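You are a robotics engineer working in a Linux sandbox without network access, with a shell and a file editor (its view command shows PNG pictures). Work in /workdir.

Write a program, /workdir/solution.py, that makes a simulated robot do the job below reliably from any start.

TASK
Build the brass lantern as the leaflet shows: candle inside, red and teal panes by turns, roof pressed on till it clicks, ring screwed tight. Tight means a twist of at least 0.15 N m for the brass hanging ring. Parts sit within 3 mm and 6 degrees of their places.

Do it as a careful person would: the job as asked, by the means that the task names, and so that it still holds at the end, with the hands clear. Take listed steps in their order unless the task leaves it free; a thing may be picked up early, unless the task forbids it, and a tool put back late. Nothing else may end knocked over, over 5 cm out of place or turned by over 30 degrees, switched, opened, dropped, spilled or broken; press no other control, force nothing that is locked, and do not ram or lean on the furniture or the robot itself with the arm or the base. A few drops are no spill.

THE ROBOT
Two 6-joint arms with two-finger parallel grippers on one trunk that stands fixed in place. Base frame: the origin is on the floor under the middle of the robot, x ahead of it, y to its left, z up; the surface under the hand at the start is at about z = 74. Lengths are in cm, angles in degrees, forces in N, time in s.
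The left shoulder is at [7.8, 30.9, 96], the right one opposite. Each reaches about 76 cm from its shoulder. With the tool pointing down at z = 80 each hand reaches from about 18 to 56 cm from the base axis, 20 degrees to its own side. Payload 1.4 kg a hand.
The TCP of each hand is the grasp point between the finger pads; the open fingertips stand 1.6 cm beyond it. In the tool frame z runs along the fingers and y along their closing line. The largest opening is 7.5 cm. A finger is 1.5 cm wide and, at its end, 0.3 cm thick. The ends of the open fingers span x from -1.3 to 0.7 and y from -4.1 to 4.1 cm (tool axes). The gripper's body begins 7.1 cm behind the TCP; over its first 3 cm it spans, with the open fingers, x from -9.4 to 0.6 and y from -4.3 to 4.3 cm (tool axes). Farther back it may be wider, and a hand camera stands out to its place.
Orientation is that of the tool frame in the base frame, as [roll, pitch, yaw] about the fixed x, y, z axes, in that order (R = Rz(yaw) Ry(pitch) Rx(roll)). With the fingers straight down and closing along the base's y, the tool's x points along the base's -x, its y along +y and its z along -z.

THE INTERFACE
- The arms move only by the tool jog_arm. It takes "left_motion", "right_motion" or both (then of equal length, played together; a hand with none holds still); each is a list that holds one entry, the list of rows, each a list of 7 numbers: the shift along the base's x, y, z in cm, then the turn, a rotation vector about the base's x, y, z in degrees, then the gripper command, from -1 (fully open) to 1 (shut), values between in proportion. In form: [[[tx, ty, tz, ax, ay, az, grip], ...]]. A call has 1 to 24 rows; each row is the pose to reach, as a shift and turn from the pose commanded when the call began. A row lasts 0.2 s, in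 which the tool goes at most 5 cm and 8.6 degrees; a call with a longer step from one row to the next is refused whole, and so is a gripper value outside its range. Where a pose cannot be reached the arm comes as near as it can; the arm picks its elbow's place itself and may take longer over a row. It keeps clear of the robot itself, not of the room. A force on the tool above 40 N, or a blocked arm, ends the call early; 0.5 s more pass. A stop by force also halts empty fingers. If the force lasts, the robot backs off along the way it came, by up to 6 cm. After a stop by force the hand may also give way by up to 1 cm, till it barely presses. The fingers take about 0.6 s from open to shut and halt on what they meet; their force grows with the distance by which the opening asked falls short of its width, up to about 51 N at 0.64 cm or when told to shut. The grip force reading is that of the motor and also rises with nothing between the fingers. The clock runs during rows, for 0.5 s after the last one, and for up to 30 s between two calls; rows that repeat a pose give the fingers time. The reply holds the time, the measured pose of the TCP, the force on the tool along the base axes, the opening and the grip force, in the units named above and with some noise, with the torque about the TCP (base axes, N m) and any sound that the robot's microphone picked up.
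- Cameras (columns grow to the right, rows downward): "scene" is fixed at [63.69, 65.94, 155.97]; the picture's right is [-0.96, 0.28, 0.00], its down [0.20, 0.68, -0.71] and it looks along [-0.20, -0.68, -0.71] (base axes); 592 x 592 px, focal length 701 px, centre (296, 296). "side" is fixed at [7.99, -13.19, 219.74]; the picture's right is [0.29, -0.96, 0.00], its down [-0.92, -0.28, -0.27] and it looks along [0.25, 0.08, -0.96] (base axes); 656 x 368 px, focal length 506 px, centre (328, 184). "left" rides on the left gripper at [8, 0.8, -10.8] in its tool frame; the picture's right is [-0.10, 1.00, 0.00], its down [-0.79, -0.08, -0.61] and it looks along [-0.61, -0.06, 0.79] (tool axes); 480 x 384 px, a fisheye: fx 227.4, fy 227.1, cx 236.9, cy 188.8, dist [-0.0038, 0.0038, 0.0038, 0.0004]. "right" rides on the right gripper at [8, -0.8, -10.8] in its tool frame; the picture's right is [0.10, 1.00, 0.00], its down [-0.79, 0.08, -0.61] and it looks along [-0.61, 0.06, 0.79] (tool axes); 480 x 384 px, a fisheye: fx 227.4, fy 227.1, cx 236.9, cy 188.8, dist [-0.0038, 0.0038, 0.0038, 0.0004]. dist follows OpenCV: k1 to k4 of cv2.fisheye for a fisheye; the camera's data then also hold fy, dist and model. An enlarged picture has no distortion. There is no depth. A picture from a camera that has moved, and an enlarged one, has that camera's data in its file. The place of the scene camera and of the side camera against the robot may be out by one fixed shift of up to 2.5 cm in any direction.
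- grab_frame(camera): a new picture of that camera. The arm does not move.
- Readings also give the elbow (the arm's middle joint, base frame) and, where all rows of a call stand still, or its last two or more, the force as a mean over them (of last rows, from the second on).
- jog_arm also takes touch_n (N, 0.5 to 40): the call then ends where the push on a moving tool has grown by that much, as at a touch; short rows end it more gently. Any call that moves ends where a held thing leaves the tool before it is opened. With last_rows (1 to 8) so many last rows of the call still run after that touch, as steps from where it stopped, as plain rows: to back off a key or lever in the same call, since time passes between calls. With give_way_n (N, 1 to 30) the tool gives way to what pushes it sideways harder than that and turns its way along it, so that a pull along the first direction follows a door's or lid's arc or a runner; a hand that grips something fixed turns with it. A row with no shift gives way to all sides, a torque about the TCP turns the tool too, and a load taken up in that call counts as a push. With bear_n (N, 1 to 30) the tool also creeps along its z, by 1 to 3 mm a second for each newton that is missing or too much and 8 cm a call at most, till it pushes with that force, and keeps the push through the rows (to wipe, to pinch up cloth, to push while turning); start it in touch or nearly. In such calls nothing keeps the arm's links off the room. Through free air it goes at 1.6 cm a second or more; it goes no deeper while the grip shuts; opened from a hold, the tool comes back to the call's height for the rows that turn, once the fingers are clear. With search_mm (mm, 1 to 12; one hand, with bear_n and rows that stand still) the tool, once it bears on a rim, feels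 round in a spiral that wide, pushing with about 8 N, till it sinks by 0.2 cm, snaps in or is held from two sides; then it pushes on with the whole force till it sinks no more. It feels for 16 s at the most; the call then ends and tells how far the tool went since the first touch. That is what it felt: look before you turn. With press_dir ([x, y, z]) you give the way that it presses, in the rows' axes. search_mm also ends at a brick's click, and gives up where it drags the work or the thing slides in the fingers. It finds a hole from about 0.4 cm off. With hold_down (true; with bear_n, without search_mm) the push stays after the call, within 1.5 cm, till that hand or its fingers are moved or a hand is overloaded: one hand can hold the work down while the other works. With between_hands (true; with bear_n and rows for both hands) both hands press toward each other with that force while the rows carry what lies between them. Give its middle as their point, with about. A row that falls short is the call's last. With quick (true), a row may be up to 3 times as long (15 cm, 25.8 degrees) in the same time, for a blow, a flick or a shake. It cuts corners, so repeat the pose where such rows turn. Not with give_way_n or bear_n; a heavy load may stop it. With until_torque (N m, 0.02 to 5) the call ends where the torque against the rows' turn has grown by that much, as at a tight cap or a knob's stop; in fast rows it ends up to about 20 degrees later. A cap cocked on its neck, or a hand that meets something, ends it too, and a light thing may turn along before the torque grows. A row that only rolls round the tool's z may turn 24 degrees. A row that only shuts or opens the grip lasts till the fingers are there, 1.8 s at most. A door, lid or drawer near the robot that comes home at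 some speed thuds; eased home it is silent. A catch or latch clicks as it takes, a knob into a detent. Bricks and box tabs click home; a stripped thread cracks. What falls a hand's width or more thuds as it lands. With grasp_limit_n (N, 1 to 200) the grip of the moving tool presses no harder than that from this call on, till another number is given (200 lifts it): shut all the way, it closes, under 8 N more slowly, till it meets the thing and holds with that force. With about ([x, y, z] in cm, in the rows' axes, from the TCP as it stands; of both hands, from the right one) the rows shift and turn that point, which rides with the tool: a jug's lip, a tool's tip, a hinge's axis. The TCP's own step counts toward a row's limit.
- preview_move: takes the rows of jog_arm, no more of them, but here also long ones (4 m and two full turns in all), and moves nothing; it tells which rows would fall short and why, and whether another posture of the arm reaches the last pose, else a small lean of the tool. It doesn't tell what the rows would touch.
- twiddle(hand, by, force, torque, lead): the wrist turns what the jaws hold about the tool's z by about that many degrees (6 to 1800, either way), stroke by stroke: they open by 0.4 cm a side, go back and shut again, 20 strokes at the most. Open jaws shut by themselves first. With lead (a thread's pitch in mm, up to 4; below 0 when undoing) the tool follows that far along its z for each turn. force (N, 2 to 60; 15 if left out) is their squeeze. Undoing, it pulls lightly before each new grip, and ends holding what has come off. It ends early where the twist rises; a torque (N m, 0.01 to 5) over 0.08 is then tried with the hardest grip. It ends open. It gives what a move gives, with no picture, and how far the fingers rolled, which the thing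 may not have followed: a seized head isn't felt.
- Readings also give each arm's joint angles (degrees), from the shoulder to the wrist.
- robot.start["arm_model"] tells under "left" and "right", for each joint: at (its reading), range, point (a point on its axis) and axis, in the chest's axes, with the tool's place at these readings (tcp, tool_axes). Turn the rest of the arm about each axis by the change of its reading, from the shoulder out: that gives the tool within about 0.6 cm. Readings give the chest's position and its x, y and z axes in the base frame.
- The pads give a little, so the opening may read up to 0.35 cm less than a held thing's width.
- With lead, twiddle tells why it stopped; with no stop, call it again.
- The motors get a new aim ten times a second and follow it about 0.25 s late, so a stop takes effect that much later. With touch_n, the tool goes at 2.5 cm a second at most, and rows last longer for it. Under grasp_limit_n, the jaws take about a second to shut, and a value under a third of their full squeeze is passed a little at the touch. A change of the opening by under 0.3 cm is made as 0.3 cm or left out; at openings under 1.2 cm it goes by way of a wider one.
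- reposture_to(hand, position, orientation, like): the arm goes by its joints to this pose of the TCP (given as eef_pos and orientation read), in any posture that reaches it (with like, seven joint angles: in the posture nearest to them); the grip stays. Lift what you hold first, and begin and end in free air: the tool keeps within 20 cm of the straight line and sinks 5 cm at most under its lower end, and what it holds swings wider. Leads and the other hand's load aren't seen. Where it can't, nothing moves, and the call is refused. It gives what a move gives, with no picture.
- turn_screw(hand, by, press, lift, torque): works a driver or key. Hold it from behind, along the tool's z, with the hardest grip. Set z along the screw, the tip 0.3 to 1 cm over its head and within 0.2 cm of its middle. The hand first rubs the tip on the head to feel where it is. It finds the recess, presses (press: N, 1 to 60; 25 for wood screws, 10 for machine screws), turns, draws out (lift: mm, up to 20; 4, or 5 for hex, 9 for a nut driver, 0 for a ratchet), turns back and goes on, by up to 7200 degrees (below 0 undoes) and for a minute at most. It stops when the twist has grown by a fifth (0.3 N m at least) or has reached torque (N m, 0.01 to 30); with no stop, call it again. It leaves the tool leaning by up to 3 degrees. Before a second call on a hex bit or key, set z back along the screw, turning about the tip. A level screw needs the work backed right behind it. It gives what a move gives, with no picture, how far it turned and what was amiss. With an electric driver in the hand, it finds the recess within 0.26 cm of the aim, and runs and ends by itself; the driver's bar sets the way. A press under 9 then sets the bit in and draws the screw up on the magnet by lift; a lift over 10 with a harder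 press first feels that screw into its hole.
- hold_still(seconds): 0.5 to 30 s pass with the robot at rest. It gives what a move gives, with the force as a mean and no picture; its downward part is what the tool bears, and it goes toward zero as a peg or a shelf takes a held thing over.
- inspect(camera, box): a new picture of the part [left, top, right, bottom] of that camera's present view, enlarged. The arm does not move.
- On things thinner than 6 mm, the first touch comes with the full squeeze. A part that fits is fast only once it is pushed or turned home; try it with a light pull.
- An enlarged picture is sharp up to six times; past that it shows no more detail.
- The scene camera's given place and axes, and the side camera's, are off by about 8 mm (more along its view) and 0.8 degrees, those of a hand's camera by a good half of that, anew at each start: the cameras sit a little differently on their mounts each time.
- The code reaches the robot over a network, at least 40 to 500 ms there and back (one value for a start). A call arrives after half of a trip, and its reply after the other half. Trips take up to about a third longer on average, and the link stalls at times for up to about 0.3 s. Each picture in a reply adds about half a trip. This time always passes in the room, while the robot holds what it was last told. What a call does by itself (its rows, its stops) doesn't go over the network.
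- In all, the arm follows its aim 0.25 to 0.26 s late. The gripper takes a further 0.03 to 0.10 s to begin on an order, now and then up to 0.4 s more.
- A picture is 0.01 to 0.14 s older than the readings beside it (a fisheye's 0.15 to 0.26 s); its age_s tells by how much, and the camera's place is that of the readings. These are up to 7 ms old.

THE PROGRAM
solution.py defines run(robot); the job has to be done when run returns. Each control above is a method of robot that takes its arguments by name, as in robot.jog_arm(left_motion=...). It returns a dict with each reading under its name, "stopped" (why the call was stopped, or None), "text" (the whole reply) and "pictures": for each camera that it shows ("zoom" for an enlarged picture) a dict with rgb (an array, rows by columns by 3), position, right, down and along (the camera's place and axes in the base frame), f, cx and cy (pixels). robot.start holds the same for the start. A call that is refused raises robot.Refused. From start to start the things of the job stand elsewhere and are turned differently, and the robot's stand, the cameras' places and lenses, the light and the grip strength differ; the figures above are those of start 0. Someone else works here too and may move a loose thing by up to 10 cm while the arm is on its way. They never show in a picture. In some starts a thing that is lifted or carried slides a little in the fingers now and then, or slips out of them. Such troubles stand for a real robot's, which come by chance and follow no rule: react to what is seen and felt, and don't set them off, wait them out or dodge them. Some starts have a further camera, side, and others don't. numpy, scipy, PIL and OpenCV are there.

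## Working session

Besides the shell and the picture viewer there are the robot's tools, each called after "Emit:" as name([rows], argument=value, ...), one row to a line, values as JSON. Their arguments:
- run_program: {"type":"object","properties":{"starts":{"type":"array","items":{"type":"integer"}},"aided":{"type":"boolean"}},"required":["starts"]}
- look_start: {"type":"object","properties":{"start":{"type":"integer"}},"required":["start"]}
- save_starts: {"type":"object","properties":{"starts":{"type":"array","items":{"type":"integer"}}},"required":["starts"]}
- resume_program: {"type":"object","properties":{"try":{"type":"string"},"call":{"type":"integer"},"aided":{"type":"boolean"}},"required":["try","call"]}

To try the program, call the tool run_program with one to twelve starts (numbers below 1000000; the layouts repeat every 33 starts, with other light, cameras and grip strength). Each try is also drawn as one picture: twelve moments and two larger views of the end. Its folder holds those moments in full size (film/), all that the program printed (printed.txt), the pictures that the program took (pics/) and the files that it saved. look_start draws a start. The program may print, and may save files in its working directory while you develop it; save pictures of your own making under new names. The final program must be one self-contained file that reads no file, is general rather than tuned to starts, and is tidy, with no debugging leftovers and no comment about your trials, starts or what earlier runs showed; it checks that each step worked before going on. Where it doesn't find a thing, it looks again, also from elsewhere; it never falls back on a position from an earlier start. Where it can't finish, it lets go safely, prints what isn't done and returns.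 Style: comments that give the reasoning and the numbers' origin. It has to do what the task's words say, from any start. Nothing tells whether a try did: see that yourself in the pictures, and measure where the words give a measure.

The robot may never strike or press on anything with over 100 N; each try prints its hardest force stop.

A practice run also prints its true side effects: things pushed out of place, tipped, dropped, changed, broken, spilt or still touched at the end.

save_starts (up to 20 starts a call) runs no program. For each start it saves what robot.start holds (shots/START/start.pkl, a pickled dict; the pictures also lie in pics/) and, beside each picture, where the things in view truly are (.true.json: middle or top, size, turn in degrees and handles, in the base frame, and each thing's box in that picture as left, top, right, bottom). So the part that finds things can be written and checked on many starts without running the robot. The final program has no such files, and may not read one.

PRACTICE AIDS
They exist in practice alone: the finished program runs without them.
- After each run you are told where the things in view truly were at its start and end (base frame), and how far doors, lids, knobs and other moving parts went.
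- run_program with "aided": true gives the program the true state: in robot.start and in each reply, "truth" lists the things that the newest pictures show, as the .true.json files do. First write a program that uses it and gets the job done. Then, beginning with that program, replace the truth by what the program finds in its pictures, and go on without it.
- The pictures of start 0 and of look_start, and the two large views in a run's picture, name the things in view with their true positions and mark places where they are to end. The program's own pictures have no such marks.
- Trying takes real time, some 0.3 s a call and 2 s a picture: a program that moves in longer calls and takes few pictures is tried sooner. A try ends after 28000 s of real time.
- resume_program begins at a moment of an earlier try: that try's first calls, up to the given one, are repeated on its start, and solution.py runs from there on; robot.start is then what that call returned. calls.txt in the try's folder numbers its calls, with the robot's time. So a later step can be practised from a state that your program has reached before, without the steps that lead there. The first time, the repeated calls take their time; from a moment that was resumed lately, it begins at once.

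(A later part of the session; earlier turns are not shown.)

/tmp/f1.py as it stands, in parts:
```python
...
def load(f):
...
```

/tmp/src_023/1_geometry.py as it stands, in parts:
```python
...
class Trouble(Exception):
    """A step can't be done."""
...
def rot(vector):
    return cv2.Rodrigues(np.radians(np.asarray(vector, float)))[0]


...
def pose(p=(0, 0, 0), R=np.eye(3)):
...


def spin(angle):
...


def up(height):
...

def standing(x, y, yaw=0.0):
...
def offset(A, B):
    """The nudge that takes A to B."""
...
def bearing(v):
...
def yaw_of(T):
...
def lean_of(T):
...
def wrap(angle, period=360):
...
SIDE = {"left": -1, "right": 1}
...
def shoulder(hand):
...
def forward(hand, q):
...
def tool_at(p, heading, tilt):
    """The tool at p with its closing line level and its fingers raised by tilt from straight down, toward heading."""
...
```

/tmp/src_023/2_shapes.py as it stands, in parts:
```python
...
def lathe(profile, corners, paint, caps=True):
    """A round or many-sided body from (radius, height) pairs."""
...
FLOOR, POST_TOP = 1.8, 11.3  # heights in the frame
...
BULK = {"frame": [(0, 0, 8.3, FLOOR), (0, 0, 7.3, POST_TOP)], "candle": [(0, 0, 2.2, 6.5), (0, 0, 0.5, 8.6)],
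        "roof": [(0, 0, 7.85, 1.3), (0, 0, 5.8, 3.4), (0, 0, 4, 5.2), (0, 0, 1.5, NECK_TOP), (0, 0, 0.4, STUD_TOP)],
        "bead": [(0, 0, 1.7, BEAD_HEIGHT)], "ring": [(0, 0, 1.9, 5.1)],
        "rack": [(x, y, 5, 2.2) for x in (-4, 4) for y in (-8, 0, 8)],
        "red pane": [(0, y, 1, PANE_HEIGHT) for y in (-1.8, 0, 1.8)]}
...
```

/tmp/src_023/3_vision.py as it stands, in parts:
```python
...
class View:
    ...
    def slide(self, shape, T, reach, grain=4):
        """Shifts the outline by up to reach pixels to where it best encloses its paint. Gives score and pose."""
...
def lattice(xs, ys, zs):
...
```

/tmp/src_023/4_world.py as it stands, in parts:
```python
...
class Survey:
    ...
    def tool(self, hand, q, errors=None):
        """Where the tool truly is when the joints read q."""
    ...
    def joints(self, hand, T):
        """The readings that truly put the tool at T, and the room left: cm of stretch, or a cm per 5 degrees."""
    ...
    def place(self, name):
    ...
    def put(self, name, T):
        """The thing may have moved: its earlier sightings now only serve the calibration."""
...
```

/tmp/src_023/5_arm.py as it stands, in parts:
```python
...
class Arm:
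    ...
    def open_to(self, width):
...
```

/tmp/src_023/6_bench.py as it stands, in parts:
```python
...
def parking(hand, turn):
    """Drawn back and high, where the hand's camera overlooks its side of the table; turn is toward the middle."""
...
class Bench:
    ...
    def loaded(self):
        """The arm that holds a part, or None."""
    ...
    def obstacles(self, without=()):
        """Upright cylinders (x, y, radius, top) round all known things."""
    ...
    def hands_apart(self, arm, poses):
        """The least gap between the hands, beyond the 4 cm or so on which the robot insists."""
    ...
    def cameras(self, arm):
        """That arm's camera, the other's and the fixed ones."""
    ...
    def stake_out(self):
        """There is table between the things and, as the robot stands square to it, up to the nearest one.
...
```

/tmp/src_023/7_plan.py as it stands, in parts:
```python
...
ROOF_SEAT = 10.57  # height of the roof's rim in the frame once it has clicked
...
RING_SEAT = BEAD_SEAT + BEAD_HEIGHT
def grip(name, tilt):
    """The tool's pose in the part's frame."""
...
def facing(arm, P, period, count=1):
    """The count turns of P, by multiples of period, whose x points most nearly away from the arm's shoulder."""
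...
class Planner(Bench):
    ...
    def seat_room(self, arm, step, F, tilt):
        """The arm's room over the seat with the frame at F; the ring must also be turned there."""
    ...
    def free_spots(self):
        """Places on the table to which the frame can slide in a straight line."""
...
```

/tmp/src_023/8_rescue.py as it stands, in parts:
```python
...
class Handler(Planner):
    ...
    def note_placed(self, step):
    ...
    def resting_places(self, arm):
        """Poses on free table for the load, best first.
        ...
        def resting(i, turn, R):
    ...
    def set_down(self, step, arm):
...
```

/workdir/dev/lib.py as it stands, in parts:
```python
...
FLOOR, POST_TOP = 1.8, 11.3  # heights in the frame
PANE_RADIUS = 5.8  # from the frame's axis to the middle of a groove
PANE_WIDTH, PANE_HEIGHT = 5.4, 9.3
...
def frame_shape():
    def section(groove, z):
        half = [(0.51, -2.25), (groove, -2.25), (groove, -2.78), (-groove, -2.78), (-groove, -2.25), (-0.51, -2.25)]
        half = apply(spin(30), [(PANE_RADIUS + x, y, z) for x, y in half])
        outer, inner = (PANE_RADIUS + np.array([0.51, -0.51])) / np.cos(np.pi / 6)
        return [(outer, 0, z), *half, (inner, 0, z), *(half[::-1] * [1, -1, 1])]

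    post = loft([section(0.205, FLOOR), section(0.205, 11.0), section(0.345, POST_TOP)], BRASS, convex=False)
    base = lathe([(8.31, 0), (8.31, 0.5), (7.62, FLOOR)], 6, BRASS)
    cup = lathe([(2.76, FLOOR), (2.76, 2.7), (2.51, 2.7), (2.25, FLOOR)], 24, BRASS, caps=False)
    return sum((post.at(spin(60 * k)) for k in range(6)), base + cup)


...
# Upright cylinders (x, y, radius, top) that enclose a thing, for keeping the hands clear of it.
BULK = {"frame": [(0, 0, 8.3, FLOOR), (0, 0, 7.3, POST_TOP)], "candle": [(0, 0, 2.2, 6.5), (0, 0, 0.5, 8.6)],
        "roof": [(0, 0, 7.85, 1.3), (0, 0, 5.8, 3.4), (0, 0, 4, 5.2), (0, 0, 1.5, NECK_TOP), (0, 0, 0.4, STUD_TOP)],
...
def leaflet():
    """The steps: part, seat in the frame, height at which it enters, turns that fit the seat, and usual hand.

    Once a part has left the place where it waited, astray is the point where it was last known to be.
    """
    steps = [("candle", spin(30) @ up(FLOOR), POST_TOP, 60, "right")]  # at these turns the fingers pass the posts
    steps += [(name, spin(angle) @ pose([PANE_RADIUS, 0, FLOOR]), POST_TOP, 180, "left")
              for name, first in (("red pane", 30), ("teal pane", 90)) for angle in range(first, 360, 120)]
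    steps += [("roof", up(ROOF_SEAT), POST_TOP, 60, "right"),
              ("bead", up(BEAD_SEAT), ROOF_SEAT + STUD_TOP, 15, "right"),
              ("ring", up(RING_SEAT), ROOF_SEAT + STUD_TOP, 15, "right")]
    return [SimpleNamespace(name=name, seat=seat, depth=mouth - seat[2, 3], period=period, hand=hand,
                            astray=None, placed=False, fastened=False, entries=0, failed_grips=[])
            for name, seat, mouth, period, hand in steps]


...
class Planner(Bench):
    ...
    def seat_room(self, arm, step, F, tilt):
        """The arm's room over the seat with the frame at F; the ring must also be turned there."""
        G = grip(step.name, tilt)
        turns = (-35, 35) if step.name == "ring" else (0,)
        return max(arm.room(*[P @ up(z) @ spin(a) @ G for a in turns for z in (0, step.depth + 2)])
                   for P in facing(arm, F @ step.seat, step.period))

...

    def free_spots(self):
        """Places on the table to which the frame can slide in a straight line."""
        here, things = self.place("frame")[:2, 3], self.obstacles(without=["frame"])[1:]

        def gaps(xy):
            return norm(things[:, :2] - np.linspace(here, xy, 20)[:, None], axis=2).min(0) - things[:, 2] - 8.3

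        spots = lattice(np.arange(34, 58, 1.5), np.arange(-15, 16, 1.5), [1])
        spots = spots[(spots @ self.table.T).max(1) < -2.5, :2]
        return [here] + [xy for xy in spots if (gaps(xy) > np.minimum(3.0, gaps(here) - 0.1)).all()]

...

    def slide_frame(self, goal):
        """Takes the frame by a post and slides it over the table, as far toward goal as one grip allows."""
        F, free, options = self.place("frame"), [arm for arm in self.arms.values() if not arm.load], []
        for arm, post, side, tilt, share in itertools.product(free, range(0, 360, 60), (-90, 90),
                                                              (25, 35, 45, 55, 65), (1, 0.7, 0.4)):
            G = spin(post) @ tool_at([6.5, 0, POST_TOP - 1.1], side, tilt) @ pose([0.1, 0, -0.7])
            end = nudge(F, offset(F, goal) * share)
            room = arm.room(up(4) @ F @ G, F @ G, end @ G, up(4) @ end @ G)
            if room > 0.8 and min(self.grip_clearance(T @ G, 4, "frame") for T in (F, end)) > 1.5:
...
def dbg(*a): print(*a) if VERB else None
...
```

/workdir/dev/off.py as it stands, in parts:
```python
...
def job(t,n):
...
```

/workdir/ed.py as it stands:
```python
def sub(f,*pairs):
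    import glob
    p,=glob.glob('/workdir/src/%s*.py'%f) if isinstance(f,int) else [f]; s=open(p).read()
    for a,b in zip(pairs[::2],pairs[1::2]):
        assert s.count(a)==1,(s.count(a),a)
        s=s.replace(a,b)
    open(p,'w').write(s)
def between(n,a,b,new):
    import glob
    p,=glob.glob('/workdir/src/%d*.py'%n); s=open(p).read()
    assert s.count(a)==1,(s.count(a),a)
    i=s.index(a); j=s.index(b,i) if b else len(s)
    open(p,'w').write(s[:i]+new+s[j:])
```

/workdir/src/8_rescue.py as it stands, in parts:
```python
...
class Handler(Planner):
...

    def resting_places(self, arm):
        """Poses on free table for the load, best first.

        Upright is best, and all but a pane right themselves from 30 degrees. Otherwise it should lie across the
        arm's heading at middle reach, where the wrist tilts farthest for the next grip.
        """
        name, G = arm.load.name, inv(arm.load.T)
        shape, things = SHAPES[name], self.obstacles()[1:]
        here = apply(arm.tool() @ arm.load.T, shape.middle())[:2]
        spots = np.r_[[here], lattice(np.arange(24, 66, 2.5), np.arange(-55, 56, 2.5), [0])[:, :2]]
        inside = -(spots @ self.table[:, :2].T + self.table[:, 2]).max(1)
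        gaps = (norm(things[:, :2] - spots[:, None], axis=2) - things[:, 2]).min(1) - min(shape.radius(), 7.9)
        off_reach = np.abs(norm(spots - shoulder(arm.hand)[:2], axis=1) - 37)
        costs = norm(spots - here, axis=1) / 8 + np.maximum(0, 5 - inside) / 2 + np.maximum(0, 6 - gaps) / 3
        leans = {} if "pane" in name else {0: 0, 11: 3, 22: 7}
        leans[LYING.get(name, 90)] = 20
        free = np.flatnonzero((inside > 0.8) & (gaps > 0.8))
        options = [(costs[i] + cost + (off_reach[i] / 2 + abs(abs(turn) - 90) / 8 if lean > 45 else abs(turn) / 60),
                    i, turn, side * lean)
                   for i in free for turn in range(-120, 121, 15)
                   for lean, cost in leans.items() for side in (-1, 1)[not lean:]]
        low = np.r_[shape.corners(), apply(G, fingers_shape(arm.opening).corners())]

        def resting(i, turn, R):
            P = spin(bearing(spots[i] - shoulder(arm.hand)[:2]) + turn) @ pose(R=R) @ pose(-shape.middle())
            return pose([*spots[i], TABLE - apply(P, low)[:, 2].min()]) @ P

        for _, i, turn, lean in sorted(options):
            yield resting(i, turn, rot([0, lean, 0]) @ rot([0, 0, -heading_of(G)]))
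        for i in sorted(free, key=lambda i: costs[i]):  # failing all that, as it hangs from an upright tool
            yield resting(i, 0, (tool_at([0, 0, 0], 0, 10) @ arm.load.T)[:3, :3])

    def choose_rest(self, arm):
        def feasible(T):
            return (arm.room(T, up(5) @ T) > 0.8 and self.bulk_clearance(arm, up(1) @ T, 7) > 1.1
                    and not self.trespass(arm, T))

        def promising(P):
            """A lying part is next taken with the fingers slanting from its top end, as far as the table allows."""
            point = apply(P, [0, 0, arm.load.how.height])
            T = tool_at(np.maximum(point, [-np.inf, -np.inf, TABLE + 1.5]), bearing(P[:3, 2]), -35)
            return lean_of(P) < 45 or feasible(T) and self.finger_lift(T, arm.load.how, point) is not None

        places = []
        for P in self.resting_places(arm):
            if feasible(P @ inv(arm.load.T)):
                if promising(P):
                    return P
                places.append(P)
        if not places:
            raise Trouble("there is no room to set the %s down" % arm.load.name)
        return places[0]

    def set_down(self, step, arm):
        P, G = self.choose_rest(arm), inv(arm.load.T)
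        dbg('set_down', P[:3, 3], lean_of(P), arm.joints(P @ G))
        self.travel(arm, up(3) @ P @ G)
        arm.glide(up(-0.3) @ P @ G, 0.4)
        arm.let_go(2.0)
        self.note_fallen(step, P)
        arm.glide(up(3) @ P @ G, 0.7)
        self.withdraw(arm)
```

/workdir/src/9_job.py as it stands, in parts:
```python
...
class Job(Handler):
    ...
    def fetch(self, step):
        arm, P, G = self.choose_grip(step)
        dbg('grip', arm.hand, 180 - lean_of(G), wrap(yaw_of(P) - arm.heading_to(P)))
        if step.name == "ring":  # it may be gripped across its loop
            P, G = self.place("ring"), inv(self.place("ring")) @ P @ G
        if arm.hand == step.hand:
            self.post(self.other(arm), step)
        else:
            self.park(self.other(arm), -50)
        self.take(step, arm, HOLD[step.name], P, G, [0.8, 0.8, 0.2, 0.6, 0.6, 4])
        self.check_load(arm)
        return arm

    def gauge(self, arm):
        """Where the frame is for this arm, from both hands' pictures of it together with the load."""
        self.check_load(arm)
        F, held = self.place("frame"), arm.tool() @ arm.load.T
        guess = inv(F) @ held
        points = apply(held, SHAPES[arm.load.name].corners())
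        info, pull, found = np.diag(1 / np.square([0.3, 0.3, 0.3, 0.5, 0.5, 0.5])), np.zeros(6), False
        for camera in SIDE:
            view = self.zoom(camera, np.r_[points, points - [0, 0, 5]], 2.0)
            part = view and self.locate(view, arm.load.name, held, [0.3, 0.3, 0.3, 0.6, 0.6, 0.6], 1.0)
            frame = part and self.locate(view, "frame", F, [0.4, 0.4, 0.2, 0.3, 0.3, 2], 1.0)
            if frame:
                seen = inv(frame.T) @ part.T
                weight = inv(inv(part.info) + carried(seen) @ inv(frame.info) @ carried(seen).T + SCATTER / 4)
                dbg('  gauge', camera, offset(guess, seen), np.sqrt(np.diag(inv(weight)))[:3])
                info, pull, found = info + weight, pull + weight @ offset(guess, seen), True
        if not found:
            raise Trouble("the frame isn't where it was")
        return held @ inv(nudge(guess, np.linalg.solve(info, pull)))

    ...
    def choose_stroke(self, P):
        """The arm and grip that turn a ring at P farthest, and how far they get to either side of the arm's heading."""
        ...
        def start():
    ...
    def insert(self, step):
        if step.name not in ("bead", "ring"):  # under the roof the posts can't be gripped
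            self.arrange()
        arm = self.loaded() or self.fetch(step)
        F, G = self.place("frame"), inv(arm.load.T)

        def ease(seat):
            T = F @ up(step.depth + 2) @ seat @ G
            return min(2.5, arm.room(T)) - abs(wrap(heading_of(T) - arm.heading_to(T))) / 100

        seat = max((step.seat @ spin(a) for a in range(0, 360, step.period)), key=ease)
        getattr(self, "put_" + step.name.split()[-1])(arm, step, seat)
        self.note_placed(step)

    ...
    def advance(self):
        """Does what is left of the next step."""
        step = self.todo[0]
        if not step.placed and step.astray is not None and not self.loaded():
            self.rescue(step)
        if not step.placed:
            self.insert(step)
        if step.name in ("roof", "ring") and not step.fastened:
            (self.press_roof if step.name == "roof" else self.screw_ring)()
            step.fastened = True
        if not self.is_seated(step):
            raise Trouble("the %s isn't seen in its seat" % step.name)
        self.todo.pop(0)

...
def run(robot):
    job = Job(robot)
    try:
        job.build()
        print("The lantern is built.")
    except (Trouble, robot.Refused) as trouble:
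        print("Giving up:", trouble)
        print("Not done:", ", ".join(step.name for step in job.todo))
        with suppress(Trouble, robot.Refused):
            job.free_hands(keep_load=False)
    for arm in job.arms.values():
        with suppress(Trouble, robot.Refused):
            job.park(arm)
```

```bash
cd /workdir && cp -r src /tmp/src_024 && cat src/3_vision.py
```

```text
# ------------------------------------------------------------------------------------------------------ vision

def camera_pose(picture):
    axes = np.c_[picture["right"], picture["down"], picture["along"]]
    return pose(picture["position"], Rotation.from_matrix(axes).as_matrix())


def paints(rgb):
    """How much each white-balanced pixel looks like each paint (0 to 1), by its hue, saturation and brightness."""
    hsv = cv2.cvtColor(np.ascontiguousarray(rgb, np.float32), cv2.COLOR_RGB2HSV)
    h, s, v = (hsv[..., 0] + 90) % 360 - 90, hsv[..., 1], hsv[..., 2]
    lit = ramp(v, 8, 20)
    glare = 0.2 * ramp(v, 190, 230)  # pales the brass
    return np.stack([ramp(s + glare, 0.35, 0.55) * ramp(h, 15, 26) * ramp(h - 100 * glare, 75, 62) * lit,
                     ramp(s, 0.25, 0.42) * ramp(h, 18, 10) * ramp(h, -45, -28) * lit,
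                     ramp(s, 0.12, 0.3) * ramp(h, 80, 120) * ramp(h, 225, 200) * lit,
                     ramp(s, 0.05, 0.11) * ramp(s, 0.42, 0.3) * ramp(h, 10, 22) * ramp(h, 75, 60) * ramp(v, 45, 65),
                     ramp(s, 0.22, 0.35) * ramp(h, 14, 21) * ramp(h, 48, 40) * lit,
                     ramp(s, 0.45, 0.3) * ramp(v, 85, 60),
                     ramp(s, 0.1, 0.24) * ramp(h, 20, 10) * ramp(h, -45, -28) * lit], -1)


def sample(image, where):
    where = where.astype(np.float32)
    return cv2.remap(image, where[..., 0], where[..., 1], cv2.INTER_LINEAR, borderMode=cv2.BORDER_REPLICATE)


def hidden(points, triangles):
    """Which points (camera coordinates) lie more than 0.6 mm behind one of the triangles."""
    corners = triangles.transpose(0, 2, 1)
    solve = inv(corners[np.abs(np.linalg.det(corners)) > 1e-7]).astype(np.float32)
    limit = (1 + 0.06 / norm(points, axis=1)).astype(np.float32)
    behind = np.zeros(len(points), bool)
    for i in range(0, len(solve), 128):
        a, b, c = (solve[i:i + 128, j] @ points.T.astype(np.float32) for j in range(3))
        behind |= ((np.minimum(np.minimum(a, b), c) >= 0) & (a + b + c > limit)).any(0)
    return behind


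class View:
    """A picture, and the fitting of shapes to it. Poses are in the camera's frame."""

    def __init__(self, camera, picture, white):
        self.camera, self.rgb, self.read_pose = camera, picture["rgb"], camera_pose(picture)
        self.focal = np.array([picture["f"], picture.get("fy", picture["f"])])
        self.centre = np.array([picture["cx"], picture["cy"]]) - 0.5
        self.lens = [*picture["dist"][::-1], 1] if picture.get("model") == "fisheye" else None
        self.size = np.array(self.rgb.shape[1::-1])
        image = self.rgb.astype(np.float32) / np.float32(white)
        self.soft = cv2.GaussianBlur(image, (0, 0), 0.9)
        self.level = cv2.GaussianBlur(image.mean(2), (0, 0), 6) + 25
        self.gradients = [cv2.Scharr(self.soft, -1, 1, 0) / 32, cv2.Scharr(self.soft, -1, 0, 1) / 32]
        self.paints = paints(self.soft)
        self.blockers = np.zeros((0, 3, 3))

    def pixels(self, points):
        if self.lens is None:
            return points[..., :2] / np.maximum(points[..., 2:], 1e-3) * self.focal + self.centre
        t = np.arctan2(norm(points[..., :2], axis=-1, keepdims=True), points[..., 2:])
        return unit(points[..., :2]) * t * np.polyval(self.lens, t * t) * self.focal + self.centre

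    def rays(self, pixels):
        """For pictures without distortion."""
        x = (pixels - self.centre) / self.focal
        return unit(np.concatenate([x, np.ones_like(x[..., :1])], -1))

    def shows(self, pixels, margin=3):
        return ((pixels > margin) & (pixels < self.size - 1 - margin)).all(-1)

    def paint_at(self, pixels, paint):
        at = np.clip(np.rint(pixels), 0, self.size - 1).astype(int)
        return self.paints[at[..., 1], at[..., 0], paint]

    def outline(self, shape, T, step, creases=False):
        """Points every step pixels along the edges that should show; outer ones have the background beside them."""
        facing = np.einsum("ejk,ek->ej", shape.normals, unit(inv(T)[:3, 3] - shape.ends.mean(1)))
        rim = facing[:, 0] * facing[:, 1] < 0
        sharp = (facing.min(1) > 0) & ((shape.normals[:, 0] * shape.normals[:, 1]).sum(1) < 0.85)
        edge = np.flatnonzero(rim | (sharp & creases))
        ends = unit(apply(T, shape.ends[edge]))
        lengths = norm(ends[:, 0] - ends[:, 1], axis=1) * self.focal[0] / step
        marks = np.r_[0, np.cumsum(lengths)]
        at = np.arange(0.5, marks[-1])
        i = np.searchsorted(marks, at) - 1
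        t, edge = ((at - marks[i]) / lengths[i])[:, None], edge[i]
        points = shape.ends[edge, 0] * (1 - t) + shape.ends[edge, 1] * t
        seen, own = apply(T, points), apply(T, shape.triangles)
        pixels = self.pixels(seen)
        keep = self.shows(pixels) & (seen[:, 2] > 1)
        keep[keep] = ~hidden(seen[keep], own)
        whole = keep.sum() + 0.6 * (~self.shows(pixels)).sum()
        keep[keep] = ~hidden(seen[keep], self.blockers)
        points, pixels, edge = points[keep], pixels[keep], edge[keep]

        def direction(v):
            return self.pixels(apply(T, points + 0.01 * unit(v))) - pixels

        normals = unit(direction(shape.ends[edge, 1] - shape.ends[edge, 0]))[:, ::-1] * [1, -1]
        outward = direction((shape.normals[edge] * np.abs(facing[edge, ::-1, None])).sum(1))
        normals[(outward * normals).sum(1) < 0] *= -1
        outer = rim[edge]
        outer[outer] = ~hidden(self.rays(pixels[outer] + 2.5 * normals[outer]) * 1000, own)
        return SimpleNamespace(points=points, pixels=pixels, normals=normals, outer=outer, paint=shape.paint[edge],
                               visible=len(points) / max(whole, 1), scale=self.focal[0] / norm(seen, axis=1).mean())

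    def edges_near(self, line, reach):
        """Along each point's normal: where the picture has edges, and how much each looks like the one sought."""
        def strength(g):
            grey = g.mean(-1, keepdims=True)
            return np.sqrt(grey[..., 0] ** 2 + ((g - grey) ** 2).sum(-1))

        t = np.arange(-reach - 1, reach + 2)
        n = line.normals[:, None]
        along = n[..., ::-1] * [1, -1]
        at = line.pixels[:, None] + n * t[:, None]
        gx, gy = (sum(sample(g, at + k * along) for k in (-2, 0, 2)) / 3 for g in self.gradients)
        across = strength(gx * n[..., :1] + gy * n[..., 1:])
        aslant = strength(gx * along[..., :1] + gy * along[..., 1:])[:, 1:-1]
        a, b, c, at = across[:, :-2], across[:, 1:-1], across[:, 2:], at[:, 1:-1]
        peak = (b > a) & (b >= c) & self.shows(at, 1)
        where = t[1:-1] + np.where(peak, 0.5 * (a - c) / np.minimum(a - 2 * b + c, -1e-6), 0)
        contrast = (b / sample(self.level, at) / 0.012) ** 3  # grain stays under 1.2 % a pixel
        weight = peak * contrast / (1 + contrast) * ramp(aslant / (b + 1e-6), 0.7, 0.3)
        # Glossy rims mirror the table, so the paint is also looked for up to 3 mm farther in.
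        beyond, near, *deep = (self.paint_at(at + k * n, line.paint[:, None]) for k in (3, -3, -7, -0.3 * line.scale))
        border = (0.06 + 0.94 * np.maximum(near, 0.6 * np.maximum(*deep))) * (1 - 0.8 * beyond)
        return where, weight * np.where(line.outer[:, None], border, 0.25)

    def refine(self, shape, T, spread, blurs, prior=None):
        """Pulls the shape onto the edges, with ever less blur (pixels). spread says how far off prior may be.

        Gives the pose, its information matrix, the share of the outline in view and how much of that found an edge.
        """
        prior = T if prior is None else prior
        stiffness = np.diag(1 / np.square(spread))
        for blur in blurs:
            line = self.outline(shape, T, 7 if blur > 1 else 5, creases=blur <= 2)
            if line.outer.sum() < 12:
                return SimpleNamespace(T=T, info=np.zeros((6, 6)), visible=0.0, quality=0.0, score=0.0)
            where, weight = self.edges_near(line, int(3 * blur + 2))
            for _ in range(5):
                now, *moved = (((self.pixels(apply(T, line.points + d)) - line.pixels) * line.normals).sum(1)
                               for d in np.r_[np.zeros((1, 3)), np.eye(3) * 1e-3])
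                slope = (np.array(moved) - now).T * 1e3
                J = np.c_[slope, np.radians(np.cross(line.points, slope))]
                gap = where - now[:, None]
                pull = weight * np.exp(-0.5 * (gap / blur) ** 2)
                total = pull.sum(1) + 1e-9
                trust = total / (total + 0.08)
                W = trust / (2 * blur) ** 2  # neighbouring points err together, hence twice the blur
                info = J.T @ (J * W[:, None])
                push = J.T @ (W * (pull * gap).sum(1) / total) + stiffness @ offset(T, prior)
                T = nudge(T, np.linalg.solve(info + stiffness, push))
        return SimpleNamespace(T=T, info=info, visible=line.visible, quality=trust[line.outer].mean(),
                               score=(trust.mean() + trust[line.outer].mean()) / 2)

    def slide(self, shape, T, reach, grain=4):
        """Shifts the outline by up to reach pixels to where it best encloses its paint. Gives score and pose."""
        line = self.outline(shape, T, grain + 3)
        if line.outer.sum() < 8:
            return 0.0, T
        pixels, normals, paint = (a[line.outer] for a in (line.pixels, line.normals, line.paint))
        steps = grain * np.arange(-(reach // grain), reach // grain + 1)
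        shifts = np.stack(np.meshgrid(steps, steps), -1).reshape(-1, 1, 2)
        score = (self.paint_at(pixels - grain * normals + shifts, paint)
                 - 0.8 * self.paint_at(pixels + grain * normals + shifts, paint)).mean(1)
        middle = pixels.mean(0)
        turn = np.cross(self.rays(middle), self.rays(middle + shifts[score.argmax(), 0]))
        return score.max(), pose(R=rot(np.degrees(turn))) @ T

    def fit(self, shape, guesses, spread, reach):
        """The best fit from rough poses that may be reach (cm) off. Much blur catches more, but can lead astray."""
        blurs = (14, 9, 6, 4, 2, 1.4, 1, 0.7)
        reach = int(min(90, reach * self.focal[0] / norm(guesses[0][:3, 3])))
        slid = sorted((self.slide(shape, T, reach) for T in guesses), key=lambda s: -s[0])
        fits = [self.refine(shape, T, spread, blurs[1:]) for _, T in slid[:3]]
        if len(guesses) == 1:
            fits += [self.refine(shape, guesses[0], spread, blurs[first:]) for first in (0, 4)]
        return max(fits, key=lambda fit: fit.score)

    def arch_strength(self, T):
        """How clearly the pointed gold arch shows at the top of a pane at T."""
        y = np.linspace(-1.6, 1.6, 30)
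        arch = np.c_[0 * y, y, np.interp(abs(y), [0, 0.75, 1.62], [8.7, 7.75, 7.0])]
        lines = norm(self.soft - cv2.GaussianBlur(self.soft, (0, 0), 3), axis=2)
        shifts = 0.06 * lattice([0], range(-4, 5), range(-8, 9))[:, None]
        return np.median(sample(lines, self.pixels(apply(T, arch + shifts))), axis=1).max()


def zoom_box(picture, points):
    """The box to ask of a camera so that the enlargement shows points (camera coordinates), or None."""
    size = np.array(picture["rgb"].shape[1::-1])
    focal, centre, fisheye = picture["f"], np.array([picture["cx"], picture["cy"]]), picture.get("model") == "fisheye"

    def to_pixels(x):
        r = norm(x, axis=-1, keepdims=True)
        return unit(x) * (np.arctan(r) if fisheye else r) * focal + centre

    def to_plane(pixels):
        r = norm(pixels - centre, axis=-1, keepdims=True) / focal
        return unit(pixels - centre) * (np.tan(np.minimum(r, 1.3)) if fisheye else r)

    points = points[points[:, 2] > 0.45 * norm(points, axis=1)]
    flat = points[:, :2] / points[:, 2:]
    flat = flat[((to_pixels(flat) > 0) & (to_pixels(flat) < size)).all(1)]
    if len(flat) < 8:
        return None
    low, high = flat.min(0), flat.max(0)
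    side = max((high - low).max(), size.max() / focal / 12)
    wanted = to_pixels((low + high) / 2)
    middle, half = wanted, 20.0
    # An enlargement is the square round the box's corners on the undistorted plane.
    for _ in range(12):
        box = np.clip([middle - half, middle + half], 0, size)
        corners = to_plane(np.array(list(itertools.product(*box.T))))
        middle = np.clip(middle + wanted - to_pixels((corners.min(0) + corners.max(0)) / 2), 0, size)
        half *= np.sqrt(side / np.ptp(corners, axis=0).max())
    return np.rint(box).astype(int).ravel().tolist()


def table_tint(colours):
    """The commonest tint among colours, of which most are the grey table's: the camera's colour cast."""
    colours = colours[(colours.min(1) > 45) & (colours.max(1) < 245)].astype(float)
    if len(colours) < 30:
        return np.array([1.09, 1.0, 0.86])  # warm room light
    tints = np.log(colours[:, [0, 2]] / colours[:, 1:2])
    tint = np.array([0.1, -0.15])
    for width in (0.15, 0.1, 0.05, 0.03, 0.03):
        weight = np.exp(-0.5 * ((tints - tint) ** 2).sum(1) / width ** 2) + 1e-30
        tint = weight @ tints / weight.sum()
    return np.exp([tint[0], 0, tint[1]])


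def arc(radius, z, span, count=12):
    a = np.radians(np.linspace(-span, span, count))
    return np.c_[radius * np.cos(a), radius * np.sin(a), np.full(count, z)]


def lattice(xs, ys, zs):
    return np.array(list(itertools.product(xs, ys, zs)), float)


# Rough looks for wide pictures: a thing's paint, points on it and points just beside it (x toward the camera).
ROUGH = {
    "frame": (BRASS, np.r_[arc(6.2, FLOOR, 165), arc(3, FLOOR, 150, 6)], arc(10.2, 0, 100)),
    "roof": (BRASS, np.r_[arc(6.2, 1.2, 165), arc(2.5, 5, 150, 6)], arc(9.6, 0.5, 130)),
    "candle": (WAX, lattice([1.3], [-1.4, 0, 1.4], [1.2, 3, 4.5, 6.2]),
               np.r_[lattice([0], [-3.2, 3.2], [1, 3, 5, 6.5]), arc(3.4, 0, 40, 3), [[-3.2, 0, 7.5]]]),
    "bead": (RED, arc(1.1, 1.5, 160, 9), np.r_[arc(2.7, 0.6, 90, 6), arc(-2.6, 2.2, 60, 4)]),
    "ring": (BRASS, np.r_[arc(0.6, 0.9, 150, 6), [[0, 0, 4.7], [0, 0, 1.7]]],
             np.r_[arc(2.4, 0.3, 90, 6), lattice([0], [-2.7, 2.7], [3.2, 4.7]), [[-1.5, 0, 6]]]),
    "rack": (WOOD, np.r_[arc(3.5, 0.8, 160, 9), arc(6.5, 0.8, 165)], arc(15, 0, 170, 18)),
}


def likely_places(view, C, name, look):
    """The spots on the table that most have a thing's rough look in a wide picture taken from C, as (score, xy)."""
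    paint, on, beside = look
    large = name in ("frame", "roof", "rack")
    step = 1.2 if large else 0.6
    spots = lattice(np.arange(16, 84, step), np.arange(-70, 62, step), [TABLE])  # all that the arms can reach
    toward = unit((C[:3, 3] - spots) * [1, 1, 0])
    axes = np.stack([toward, np.cross([0, 0, 1], toward), np.broadcast_to([0, 0, 1.0], toward.shape)], 1)

    def share(points, unseen):
        pixels = view.pixels(apply(inv(C), spots[:, None] + points @ axes))
        likeness = view.paint_at(pixels, paint)
        if name in ("rack", "frame"):  # panes may stand in them
            likeness = 0.8 * likeness + view.paint_at(pixels, RED) + view.paint_at(pixels, TEAL)
        return np.where(view.shows(pixels), likeness, unseen).mean(1)

    score = share(on, 0) - share(beside, 0.5)
    score[score > 0.2] *= ~hidden(apply(inv(C), spots[score > 0.2] + on.mean(0) * [0, 0, 1]), view.blockers)
    places = []
    while len(places) < 6 and score.max() > 0.25:
        near = norm(spots - spots[score.argmax()], axis=1) < (10 if large else 4)
        places.append((score.max(), spots[near & (score > score.max() - 0.05)].mean(0)[:2]))
        score[near] = 0
    return places
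```

```bash
cd /workdir && cat > dev/lay.py <<'EOF'
import json,glob,numpy as np
TN={'frame':'brass lantern frame','roof':'brass lantern roof','candle':'short battery candle','bead':'red glass bead','ring':'brass hanging ring','rack':'pane rack'}
def layout(s):
    L={}
    reds=[];teals=[]
    for f in glob.glob('/workdir/shots/%d/pics/*.true.json'%s):
        for t in json.load(open(f))['things']:
            for k,n in TN.items():
                if t['name']==n: L[k]=[*t['centre'][:2],t['yaw']]
            if t['name']=='red glass pane': reds.append(t['centre'][:2])
            if t['name']=='teal glass pane': teals.append(t['centre'][:2])
    y=L['rack'][2]+90; d=np.mean(teals,0)-np.mean(reds,0)
    if d@[np.cos(np.radians(y)),np.sin(np.radians(y))]<0: y+=180
    L['rack'][2]=y
    return L
if __name__=='__main__':
    for s in range(32):
        L=layout(s); print(s,' '.join('%s(%.0f,%.0f%s)'%(k,L[k][0],L[k][1],',%.0f'%L[k][2] if k=='rack' else '') if k in L else k+'?' for k in TN))
EOF
python3 dev/lay.py; cat py.sh; nproc
```

```text
0 frame(63,-16) roof(57,-42) candle(36,-29) bead(34,-15) ring(42,-42) rack(52,16,-22)
1 frame(58,2) roof(62,-21) candle(32,-12) bead(43,-23) ring(32,-28) rack(42,34,-31)
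2 frame(56,-3) roof(71,-34) candle(47,-17) bead(44,-28) ring(52,-27) rack(48,28,-9)
3 frame(59,3) roof(58,-23) candle(40,-14) bead(35,-24) ring(38,-47) rack(42,30,4)
4 frame(51,10) roof(52,-25) candle(37,-12) bead(29,-6) ring(32,-27) rack(46,35,18)
5 frame(46,-4) roof(57,-26) candle(38,-27) bead(43,-34) ring(40,-40) rack(47,24,30)
6 frame(46,9) roof(54,-12) candle(40,-5) bead(33,-14) ring(48,-38) rack(41,35,-36)
7 frame(52,5) roof(56,-16) candle(32,-8) bead(38,-16) ring(39,-28) rack(46,31,-2)
8 frame(44,5) roof(49,-24) candle(31,-11) bead(33,-20) ring(46,-42) rack(45,35,-25)
9 frame(41,-3) roof(62,-25) candle(48,-35) bead(35,-24) ring(41,-38) rack(38,24,-18)
10 frame(39,-7) roof(55,-38) candle(36,-26) bead(42,-53) ring(35,-38) rack(53,20,-26)
11 frame(46,4) roof(50,-20) candle(33,-12) bead(58,-44) ring(47,-34) rack(59,32,25)
12 frame(47,-4) roof(52,-26) candle(35,-22) bead(32,-31) ring(28,-38) rack(37,24,-1)
13 frame(49,9) roof(49,-19) candle(37,-9) bead(31,-20) ring(35,-27) rack(35,34,1)
14 frame(58,6) roof(55,-19) candle(39,-8) bead(43,-23) ring(45,-34) rack(46,35,6)
15 frame(57,-8) roof(52,-37) candle(37,-16) bead(42,-9) ring(36,-39) rack(53,27,-1)
#!/bin/bash
PYTHONPATH=$PYTHONPATH:/workdir/dev:/workdir exec python3 "$@"
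2Traceback (most recent call last):
  File "/workdir/dev/lay.py", line 18, in <module>
    L=layout(s); print(s,' '.join('%s(%.0f,%.0f%s)'%(k,L[k][0],L[k][1],',%.0f'%L[k][2] if k=='rack' else '') if k in L else k+'?' for k in TN))
  File "/workdir/dev/lay.py", line 12, in layout
    y=L['rack'][2]+90; d=np.mean(teals,0)-np.mean(reds,0)
      ~^^^^^^^^
KeyError: 'rack'
```

```bash
cd /workdir && python3 - <<'EOF'
import json,glob
for s in range(32):
    names=set()
    for f in glob.glob('shots/%d/pics/*.true.json'%s):
        names|={t['name'] for t in json.load(open(f))['things']}
    if len(names)<8: print(s,names)
EOF
python3 - <<'EOF'
import re
p='/workdir/dev/lay.py'; s=open(p).read()
s=s.replace("    y=L['rack'][2]+90;","""    if 'rack' not in L:
        a=np.unique(reds,axis=0).mean(0); b=np.unique(teals,axis=0).mean(0); L['rack']=[*(a+b)/2,np.degrees(np.arctan2(*(b-a)[::-1]))-90]
    y=L['rack'][2]+90;""")
open(p,'w').write(s)
EOF
python3 dev/lay.py | tail -16
```

```text
16 frame(43,-7) roof(57,-36) candle(40,-32) bead(39,-25) ring(65,-54) rack(59,20,-13)
17 frame(42,10) roof(41,-14) candle(29,-18) bead(24,9) ring(47,-30) rack(37,37,-5)
18 frame(55,-5) roof(71,-35) candle(54,-22) bead(52,-30) ring(49,-37) rack(47,22,0)
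19 frame(47,6) roof(60,-16) candle(38,-8) bead(45,-24) ring(44,-36) rack(55,37,28)
20 frame(46,-4) roof(48,-25) candle(31,-2) bead(50,-42) ring(32,-37) rack(53,27,-33)
21 frame(37,11) roof(58,-15) candle(36,-11) bead(31,-18) ring(56,-30) rack(43,39,10)
22 frame(41,8) roof(52,-15) candle(33,-24) bead(59,-27) ring(44,-28) rack(45,37,-2)
23 frame(65,-3) roof(66,-27) candle(50,-39) bead(48,0) ring(46,-46) rack(51,26,7)
24 frame(43,4) roof(50,-25) candle(33,-20) bead(57,-42) ring(38,-38) rack(54,27,5)
25 frame(62,5) roof(58,-21) candle(36,-34) bead(45,7) ring(56,-37) rack(41,28,6)
26 frame(52,1) roof(57,-21) candle(37,-20) bead(58,-35) ring(35,-41) rack(40,29,-15)
27 frame(33,3) roof(53,-25) candle(28,-27) bead(27,-17) ring(51,-48) rack(45,32,-14)
28 frame(50,2) roof(61,-22) candle(42,-13) bead(43,-35) ring(48,-24) rack(58,28,9)
29 frame(52,2) roof(44,-22) candle(30,-18) bead(35,-2) ring(31,-36) rack(33,30,19)
30 frame(61,-6) roof(70,-32) candle(55,-36) bead(43,-15) ring(47,-46) rack(54,23,18)
31 frame(41,7) roof(53,-13) candle(28,-7) bead(36,-29) ring(35,-20) rack(52,36,6)
```

```bash
cd /workdir && cat > /tmp/e1.py <<'EOF'
from ed import *
sub(7,'''    Once a part has left the place where it waited, astray is the point where it was last known to be.
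''','''    Once a part has left the place where it waited, astray is the point where it was last known to be. While it has
    to make way for the frame, lane holds points along that way.
''',
'''                            astray=None, placed=False, fastened=False, entries=0, failed_grips=[])''',
'''                            astray=None, lane=[], shifts=0, placed=False, fastened=False, entries=0, failed_grips=[])''',
'''        G = grip(step.name, tilt)
        turns = (-35''','''        if step.lane:  # it is only set aside for now
            return np.inf
        G = grip(step.name, tilt)
        turns = (-35''')
between(7,'    def free_spots(self):','    def slide_frame(self','''    def frame_spots(self):
        """Places on the table for the frame, each with the things that a straight slide there passes within 3 cm."""
        spots = lattice(np.arange(34, 58, 1.5), np.arange(-15, 16, 1.5), [1])
        spots = np.r_[[self.place("frame")[:2, 3]], spots[(spots @ self.table.T).max(1) < -2.5, :2]]
        lanes, names, blocks = np.linspace(spots[0], spots, 20)[:, :, None], {*self.survey.current, "litter"}, {}
        for name in names - {"frame"}:
            bulk = self.obstacles(without=names - {name})[1:]
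            gaps = norm(lanes - bulk[:, :2], axis=3).min(0) - bulk[:, 2] - FRAME_RADIUS
            blocks[name] = (gaps < np.minimum(3.0, gaps[0] - 0.1)).any(1)
        return [(xy, {name for name in blocks if blocks[name][i]}) for i, xy in enumerate(spots)]

    def arrange(self):
        """If the next step is out of reach, or on an empty frame any step, moves the frame to the best spot.

        If a part has to make way first, its step is returned instead.
        """
        carriers = [self.carriers(step) for step in self.todo]
        movable = {step.name: step for step, able in zip(self.todo, carriers)
                   if able and step.shifts < 2 and not self.loaded()}

        def shortfall(arm, step, F, tilt):
            return max(0, 2 - self.seat_room(arm, step, F, tilt)) + 0.4 * (arm.hand != step.hand)

        def shortfalls(F, spare_tilt):
            return np.array([min((shortfall(arm, step, F, tilt - spare_tilt) for arm, tilt in able), default=0)
                             for step, able in zip(self.todo, carriers)])

        def cost(option):
            T, blockers = option
            weights = 1 + 6 * 0.5 ** np.arange(len(self.todo))  # later steps can have the frame moved again
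            effort = 0.05 * norm(offset(F, T)[:3]) + 0.005 * abs(offset(F, T)[5]) + 5 * len(blockers)
            return weights @ shortfalls(T, 5) + effort

        def squared(xy, turn):
            """The left arm, which brings the panes, does best with a slot square to it."""
            return standing(*xy, yaw_of(F) + wrap(bearing(xy - shoulder("left")[:2]) + 30 - yaw_of(F), 60) + turn)

        empty = not self.contents["frame"]
        for _ in range(4):
            F = self.place("frame")
            now = shortfalls(F, 0)[:None if empty else 1]
            dbg('short', now)
            if now.max() < 0.5:
                break
            goal, blockers = min(((squared(xy, a), names) for xy, names in self.frame_spots() if names <= set(movable)
                                  for a in ((0, 60) if empty else (0, 60, -60))), key=cost)
            dbg('goal', goal[:2, 3], yaw_of(goal), blockers, shortfalls(goal, 5))
            if (now < shortfalls(goal, 0)[:len(now)] + 0.4).all():
                break
            if empty:  # its six sides are alike, so they are just numbered anew
                F = F @ spin(offset(F, goal)[5] - wrap(offset(F, goal)[5], 60))
                self.survey.put("frame", F)
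            if (np.abs(offset(F, goal)[[0, 1, 5]]) < [1.2, 1.2, 5]).all() or empty and shortfalls(F, 0).max() < 0.5:
                break
            if blockers:
                blocker = movable[min(blockers)]
                blocker.lane = list(np.linspace(F[:2, 3], goal[:2, 3], 10))
                return blocker
            self.slide_frame(goal)
        return None

''')
sub(2,'''PANE_RADIUS = 5.8 ''','''FRAME_RADIUS = 8.31  # to the corners of its foot
PANE_RADIUS = 5.8 ''','lathe([(8.31, 0), (8.31, 0.5),','lathe([(FRAME_RADIUS, 0), (FRAME_RADIUS, 0.5),',
'''BULK = {"frame": [(0, 0, 8.3, FLOOR), (0, 0, 7.3, POST_TOP)], "candle": [(0, 0, 2.2, 6.5), (0, 0, 0.5, 8.6)],''',
'''BULK = {"frame": [(0, 0, FRAME_RADIUS, FLOOR), (0, 0, 7.3, POST_TOP)], "candle": [(0, 0, 2.2, 6.5), (0, 0, 0.5, 8.6)],''')
sub(8,'def resting_places(self, arm):','def resting_places(self, step, arm):',
'''        leans = {} if "pane"''','''        if step.lane:  # the hand needs room to take it up again beside the lantern
            aside = norm(spots[:, None] - step.lane, axis=2).min(1) - FRAME_RADIUS - BULK[name][0][2]
            costs += np.maximum(0, 8 - aside) ** 2 / 4
        leans = {} if "pane"''',
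'''        for i in sorted(free, key=lambda i: costs[i]):  # failing all that, as it hangs from an upright tool
            yield resting(i, 0, (tool_at([0, 0, 0], 0, 10) @ arm.load.T)[:3, :3])
''','''        for tilt in (10, 30, 50):  # failing all that, as it hangs from a tool that is as upright as will reach
            for i in sorted(free, key=lambda i: costs[i]):
                yield resting(i, 0, (tool_at([0, 0, 0], 0, tilt) @ arm.load.T)[:3, :3])
''',
'def choose_rest(self, arm):','def choose_rest(self, step, arm):','in self.resting_places(arm):','in self.resting_places(step, arm):',
'self.choose_rest(arm)','self.choose_rest(step, arm)')
sub(9,'''        if arm.hand == step.hand:
            self.post''','''        if arm.hand == step.hand and not step.lane:
            self.post''',
'''    def gauge(self, arm):''','''    def set_aside(self, step):
        """Takes a part out of the frame's way, to wait elsewhere for its turn."""
        arm = self.loaded() or self.fetch(step)
        self.set_down(step, arm)
        if not any(self.sight(camera, step.name, standing(*step.astray[:2]), True) for camera in self.cameras(arm)):
            raise Trouble("the %s doesn't stand where it was set down" % step.name)
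        step.astray, step.lane, step.shifts, self.litter = None, [], step.shifts + 1, []
        self.todo.pop(0)

    def gauge(self, arm):''',
'''        if step.name not in ("bead", "ring"):  # under the roof the posts can't be gripped
            self.arrange()
        arm = self.loaded() or self.fetch(step)
        F, G''','''        arm = self.loaded() or self.fetch(step)
        F, G''',
'''        if not step.placed:
            self.insert(step)
''','''        if step.lane:
            return self.set_aside(step)
        if not step.placed:
            blocker = step.name not in ("bead", "ring") and self.arrange()  # under the roof no post can be gripped
            if blocker:
                return self.todo.insert(0, blocker)
            self.insert(step)
''',
'''", ".join(step.name for step in job.todo))''','''", ".join(step.name for step in job.todo[bool(job.todo[0].lane):]))''')
EOF
./py.sh /tmp/e1.py
cat > dev/plansim.py <<'EOF'
"""offline check of the planning alone"""
from off import *
from lay import layout
import time
class R:
    class Refused(Exception): pass
START=pickle.load(open('/workdir/shots/3/start.pkl','rb'))
class Sim(Job):
    def __init__(s,L,move=None):
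        r=R(); r.start=START; super().__init__(r); s.log=[]; s.move=move; s.n=0
        for k,v in L.items(): s.survey.put(k,standing(*v))
        s.stake_out()
        for a in s.arms.values():
            a.q=a.joints(parking(a.hand,0))
            def play(path,pace=0,a=a,**k):
                a.q=np.array(path[-1]); a.command=forward(a.hand,a.q)
                a.opening=(1-a.grip)*3.75 if a.grip<.9 else a.want
            a.play=play; a.can_follow=lambda p:True; a.command=forward(a.hand,a.q); a.want=1.5
    def reach(s,arm,T):
        if s.hands_apart(arm,[T])<min(2.0, s.hands_apart(arm, [arm.tool()]) - 0.3): return False
        arm.play([arm.joints(T)]); return True
    def confirm_place(s,*a): pass
    def visit(s,*a): pass
    def check_load(s,*a): pass
    def spot(s,c,n,g,*a): return g
    def sight(s,c,n,g,lost=False):
        if lost: s.survey.put(n,g); s.log.append('aside %s(%.0f,%.0f)%s'%(n,*g[:2,3],c[0]))
        return True
    def take(s,step,arm,how,*a):
        arm.want=how.widths[0]; super().take(step,arm,how,*a); arm.want=how.widths[0]
    def slide_frame(s,goal):
        for a in s.arms.values():
            if not a.load: a.want=1.5
        super().slide_frame(goal); s.log.append('slide(%.0f,%.0f)'%tuple(s.place('frame')[:2,3]))
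    def insert(s,step):
        arm=s.loaded() or s.fetch(step)
        room=s.seat_room(arm,step,s.place('frame'),180-lean_of(arm.load.T))
        if room<1.2 or arm.hand!=step.hand: s.log.append('%s:%s %.1f'%(step.name,arm.hand[0],room))
        arm.load=None; arm.open_to(7); s.note_placed(step); arm.play([arm.joints(parking(arm.hand,0))])
    def press_roof(s):
        o=[tilt for arm in s.arms.values() for tilt in range(10, 46, 3) for P in facing(arm, s.place("frame") @ up(ROOF_SEAT + 0.1), 60)
                   if arm.room(P @ grip("roof", tilt)) > 1.5 and arm.room(up(2) @ P @ grip("roof", tilt)) > 0.4]
        if not o: raise Trouble('press')
    def screw_ring(s):
        a,G,span=s.choose_stroke(s.place("frame") @ up(RING_SEAT + 0.2))
        if span<50: s.log.append('span %d'%span)
    def is_seated(s,step): return True
    def go(s):
        try:
            while s.todo:
                if s.move and len(s.contents['frame'])==s.move[0] and not s.todo[0].lane: s.move[1](s); s.move=None
                s.advance()
        except Trouble as e: s.log.append('FAIL %s: %s'%(s.todo[0].name,e))
        return s.log
if __name__=='__main__':
    lib.VERB=int(os.environ.get('V',0))
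    for n in map(int,sys.argv[1:]):
        t=time.time(); print(n,*Sim(layout(n)).go(),'%.0fs'%(time.time()-t),flush=True)
EOF
./py.sh dev/plansim.py $(seq 0 31)
```

```text
0 aside bead(44,-28)r slide(40,-6) 4s
1 slide(46,0) 5s
2 slide(46,-0) 3s
3 slide(47,2) 4s
4 slide(44,6) 5s
5 red pane:r 10.0 2s
6 2s
7 slide(46,3) 5s
8 2s
9 slide(40,-1) 4s
10 slide(40,-6) 3s
11 slide(46,4) 5s
12 slide(38,-4) red pane:r 2.3 3s
13 slide(35,9) slide(37,9) 10s
14 slide(46,5) 4s
15 aside bead(44,-22)r slide(46,-0) 5s
16 slide(41,-4) 3s
17 2s
18 slide(43,-3) 3s
19 slide(44,6) 4s
20 slide(44,-1) 4s
21 slide(38,11) 5s
22 2s
23 aside bead(49,-20)r slide(46,-0) 4s
24 2s
25 aside bead(44,-15)r slide(46,3) 6s
26 slide(46,0) 4s
27 slide(40,2) 4s
28 slide(46,2) 3s
29 aside bead(29,-8)r slide(40,6) slide(40,6) 13s
30 slide(44,-2) 3s
31 2s
```

```bash
cd /workdir && cat > dev/plansim2.py <<'EOF'
from plansim import *
def trial(seed):
    rng=np.random.default_rng(seed); n=seed%32; L=layout(n)
    name=rng.choice(['frame','roof','candle','bead','ring','rack'])
    last={'frame':7,'roof':7,'candle':0,'bead':8,'ring':9,'rack':6}[name]
    k=0 if rng.random()<.6 else rng.integers(0,last+1)
    def mv(s):
        P=s.place(name); names={*s.survey.current}
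        for _ in range(200):
            d=rot([0,0,rng.uniform(0,360)])[:,0]*rng.uniform(5,10)
            own=s.obstacles(names-{name})[1:]; oth=s.obstacles([name])[1:]
            gap=(norm(own[:,None,:2]+d[:2]-oth[:,:2],axis=2)-own[:,None,2]-oth[:,2]).min()
            Q=pose(d)@P@spin(rng.uniform(-20,20))
            if gap>1 and 26<Q[0,3] and min(norm(Q[:2,3]-shoulder(h)[:2]) for h in SIDE)<max(60,min(norm(P[:2,3]-shoulder(h)[:2]) for h in SIDE)): break
        s.survey.put(name,Q); s.log.append('[%s->(%.0f,%.0f)@%d]'%(name,*Q[:2,3],k))
    return n,Sim(L,(k,mv))
if __name__=='__main__':
    lib.VERB=int(os.environ.get('V',0))
    for seed in map(int,sys.argv[1:]):
        t=time.time(); n,s=trial(seed); print(seed,'L%d'%n,*s.go(),'%.0fs'%(time.time()-t),flush=True)
EOF
(./py.sh dev/plansim2.py $(seq 0 99) > /tmp/ps_a.txt 2>&1 &) ; sleep 2; timeout 560 ./py.sh dev/plansim2.py $(seq 100 199) > /tmp/ps_b.txt 2>&1; sleep 5; cat /tmp/ps_[ab].txt | wc -l; grep -h 'FAIL\|Error\|aside' /tmp/ps_[ab].txt
```

```text
200
15 L15 aside bead(44,-22)r slide(46,-0) [rack->(50,32)@4] 6s
23 L23 aside bead(49,-20)r slide(46,-0) [frame->(50,-5)@5] slide(46,0) 5s
25 L25 [bead->(50,11)@0] aside bead(44,-15)r slide(46,3) 7s
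29 L29 [rack->(27,29)@0] slide(43,9) FAIL red pane: neither arm can carry the red pane to its place 3s
45 L13 [rack->(28,38)@0] slide(35,14) slide(37,12) FAIL red pane: neither arm can carry the red pane to its place 7s
47 L15 aside bead(44,-22)r slide(46,-0) [frame->(41,1)@5] slide(41,1) 7s
55 L23 aside bead(49,-20)r slide(46,-0) [rack->(52,32)@5] 5s
57 L25 [frame->(60,11)@0] aside bead(42,-22)r slide(43,-4) 6s
61 L29 [candle->(26,-26)@0] aside bead(32,-10)r slide(40,6) slide(40,6) 14s
64 L0 [bead->(40,-13)@0] aside bead(46,-28)r slide(40,-6) 4s
79 L15 [frame->(61,-10)@0] aside bead(44,-22)r slide(46,-0) 6s
87 L23 aside bead(49,-20)r slide(46,-0) [bead->(52,-13)@5] 5s
89 L25 aside bead(44,-15)r slide(46,3) [rack->(39,33)@4] 6s
93 L29 [rack->(26,31)@0] slide(41,11) FAIL red pane: neither arm can carry the red pane to its place 4s
96 L0 aside bead(44,-28)r slide(40,-6) [ring->(35,-45)@7] 5s
111 L15 [candle->(29,-16)@0] aside bead(42,-20)r slide(46,-0) 6s
119 L23 [candle->(52,-44)@0] aside bead(49,-20)r slide(46,-0) 4s
121 L25 [roof->(60,-16)@0] aside bead(44,-15)r slide(46,3) 7s
125 L29 [candle->(32,-27)@0] aside bead(32,-10)r slide(40,6) slide(40,6) 15s
128 L0 [ring->(35,-40)@0] aside bead(44,-28)r slide(40,-6) 5s
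143 L15 aside bead(44,-22)r slide(46,-0) [rack->(45,27)@2] 6s
151 L23 [ring->(43,-54)@0] aside bead(49,-20)r slide(46,-0) 5s
153 L25 [ring->(63,-31)@0] aside bead(44,-15)r slide(46,3) 7s
157 L29 aside bead(29,-8)r slide(40,6) [frame->(44,3)@2] slide(35,5) 12s
160 L0 [frame->(58,-9)@0] aside bead(46,-28)r slide(40,-9) 4s
175 L15 [ring->(41,-37)@0] aside bead(44,-22)r slide(46,-0) 6s
183 L23 aside bead(49,-20)r slide(46,-0) [rack->(46,33)@6] 5s
185 L25 [roof->(54,-15)@0] aside bead(39,-12)r slide(46,3) 7s
189 L29 [candle->(30,-11)@0] aside bead(36,-12)r slide(40,6) slide(40,6) 15s
192 L0 aside bead(44,-28)r slide(40,-6) [ring->(38,-48)@6] 4s
```

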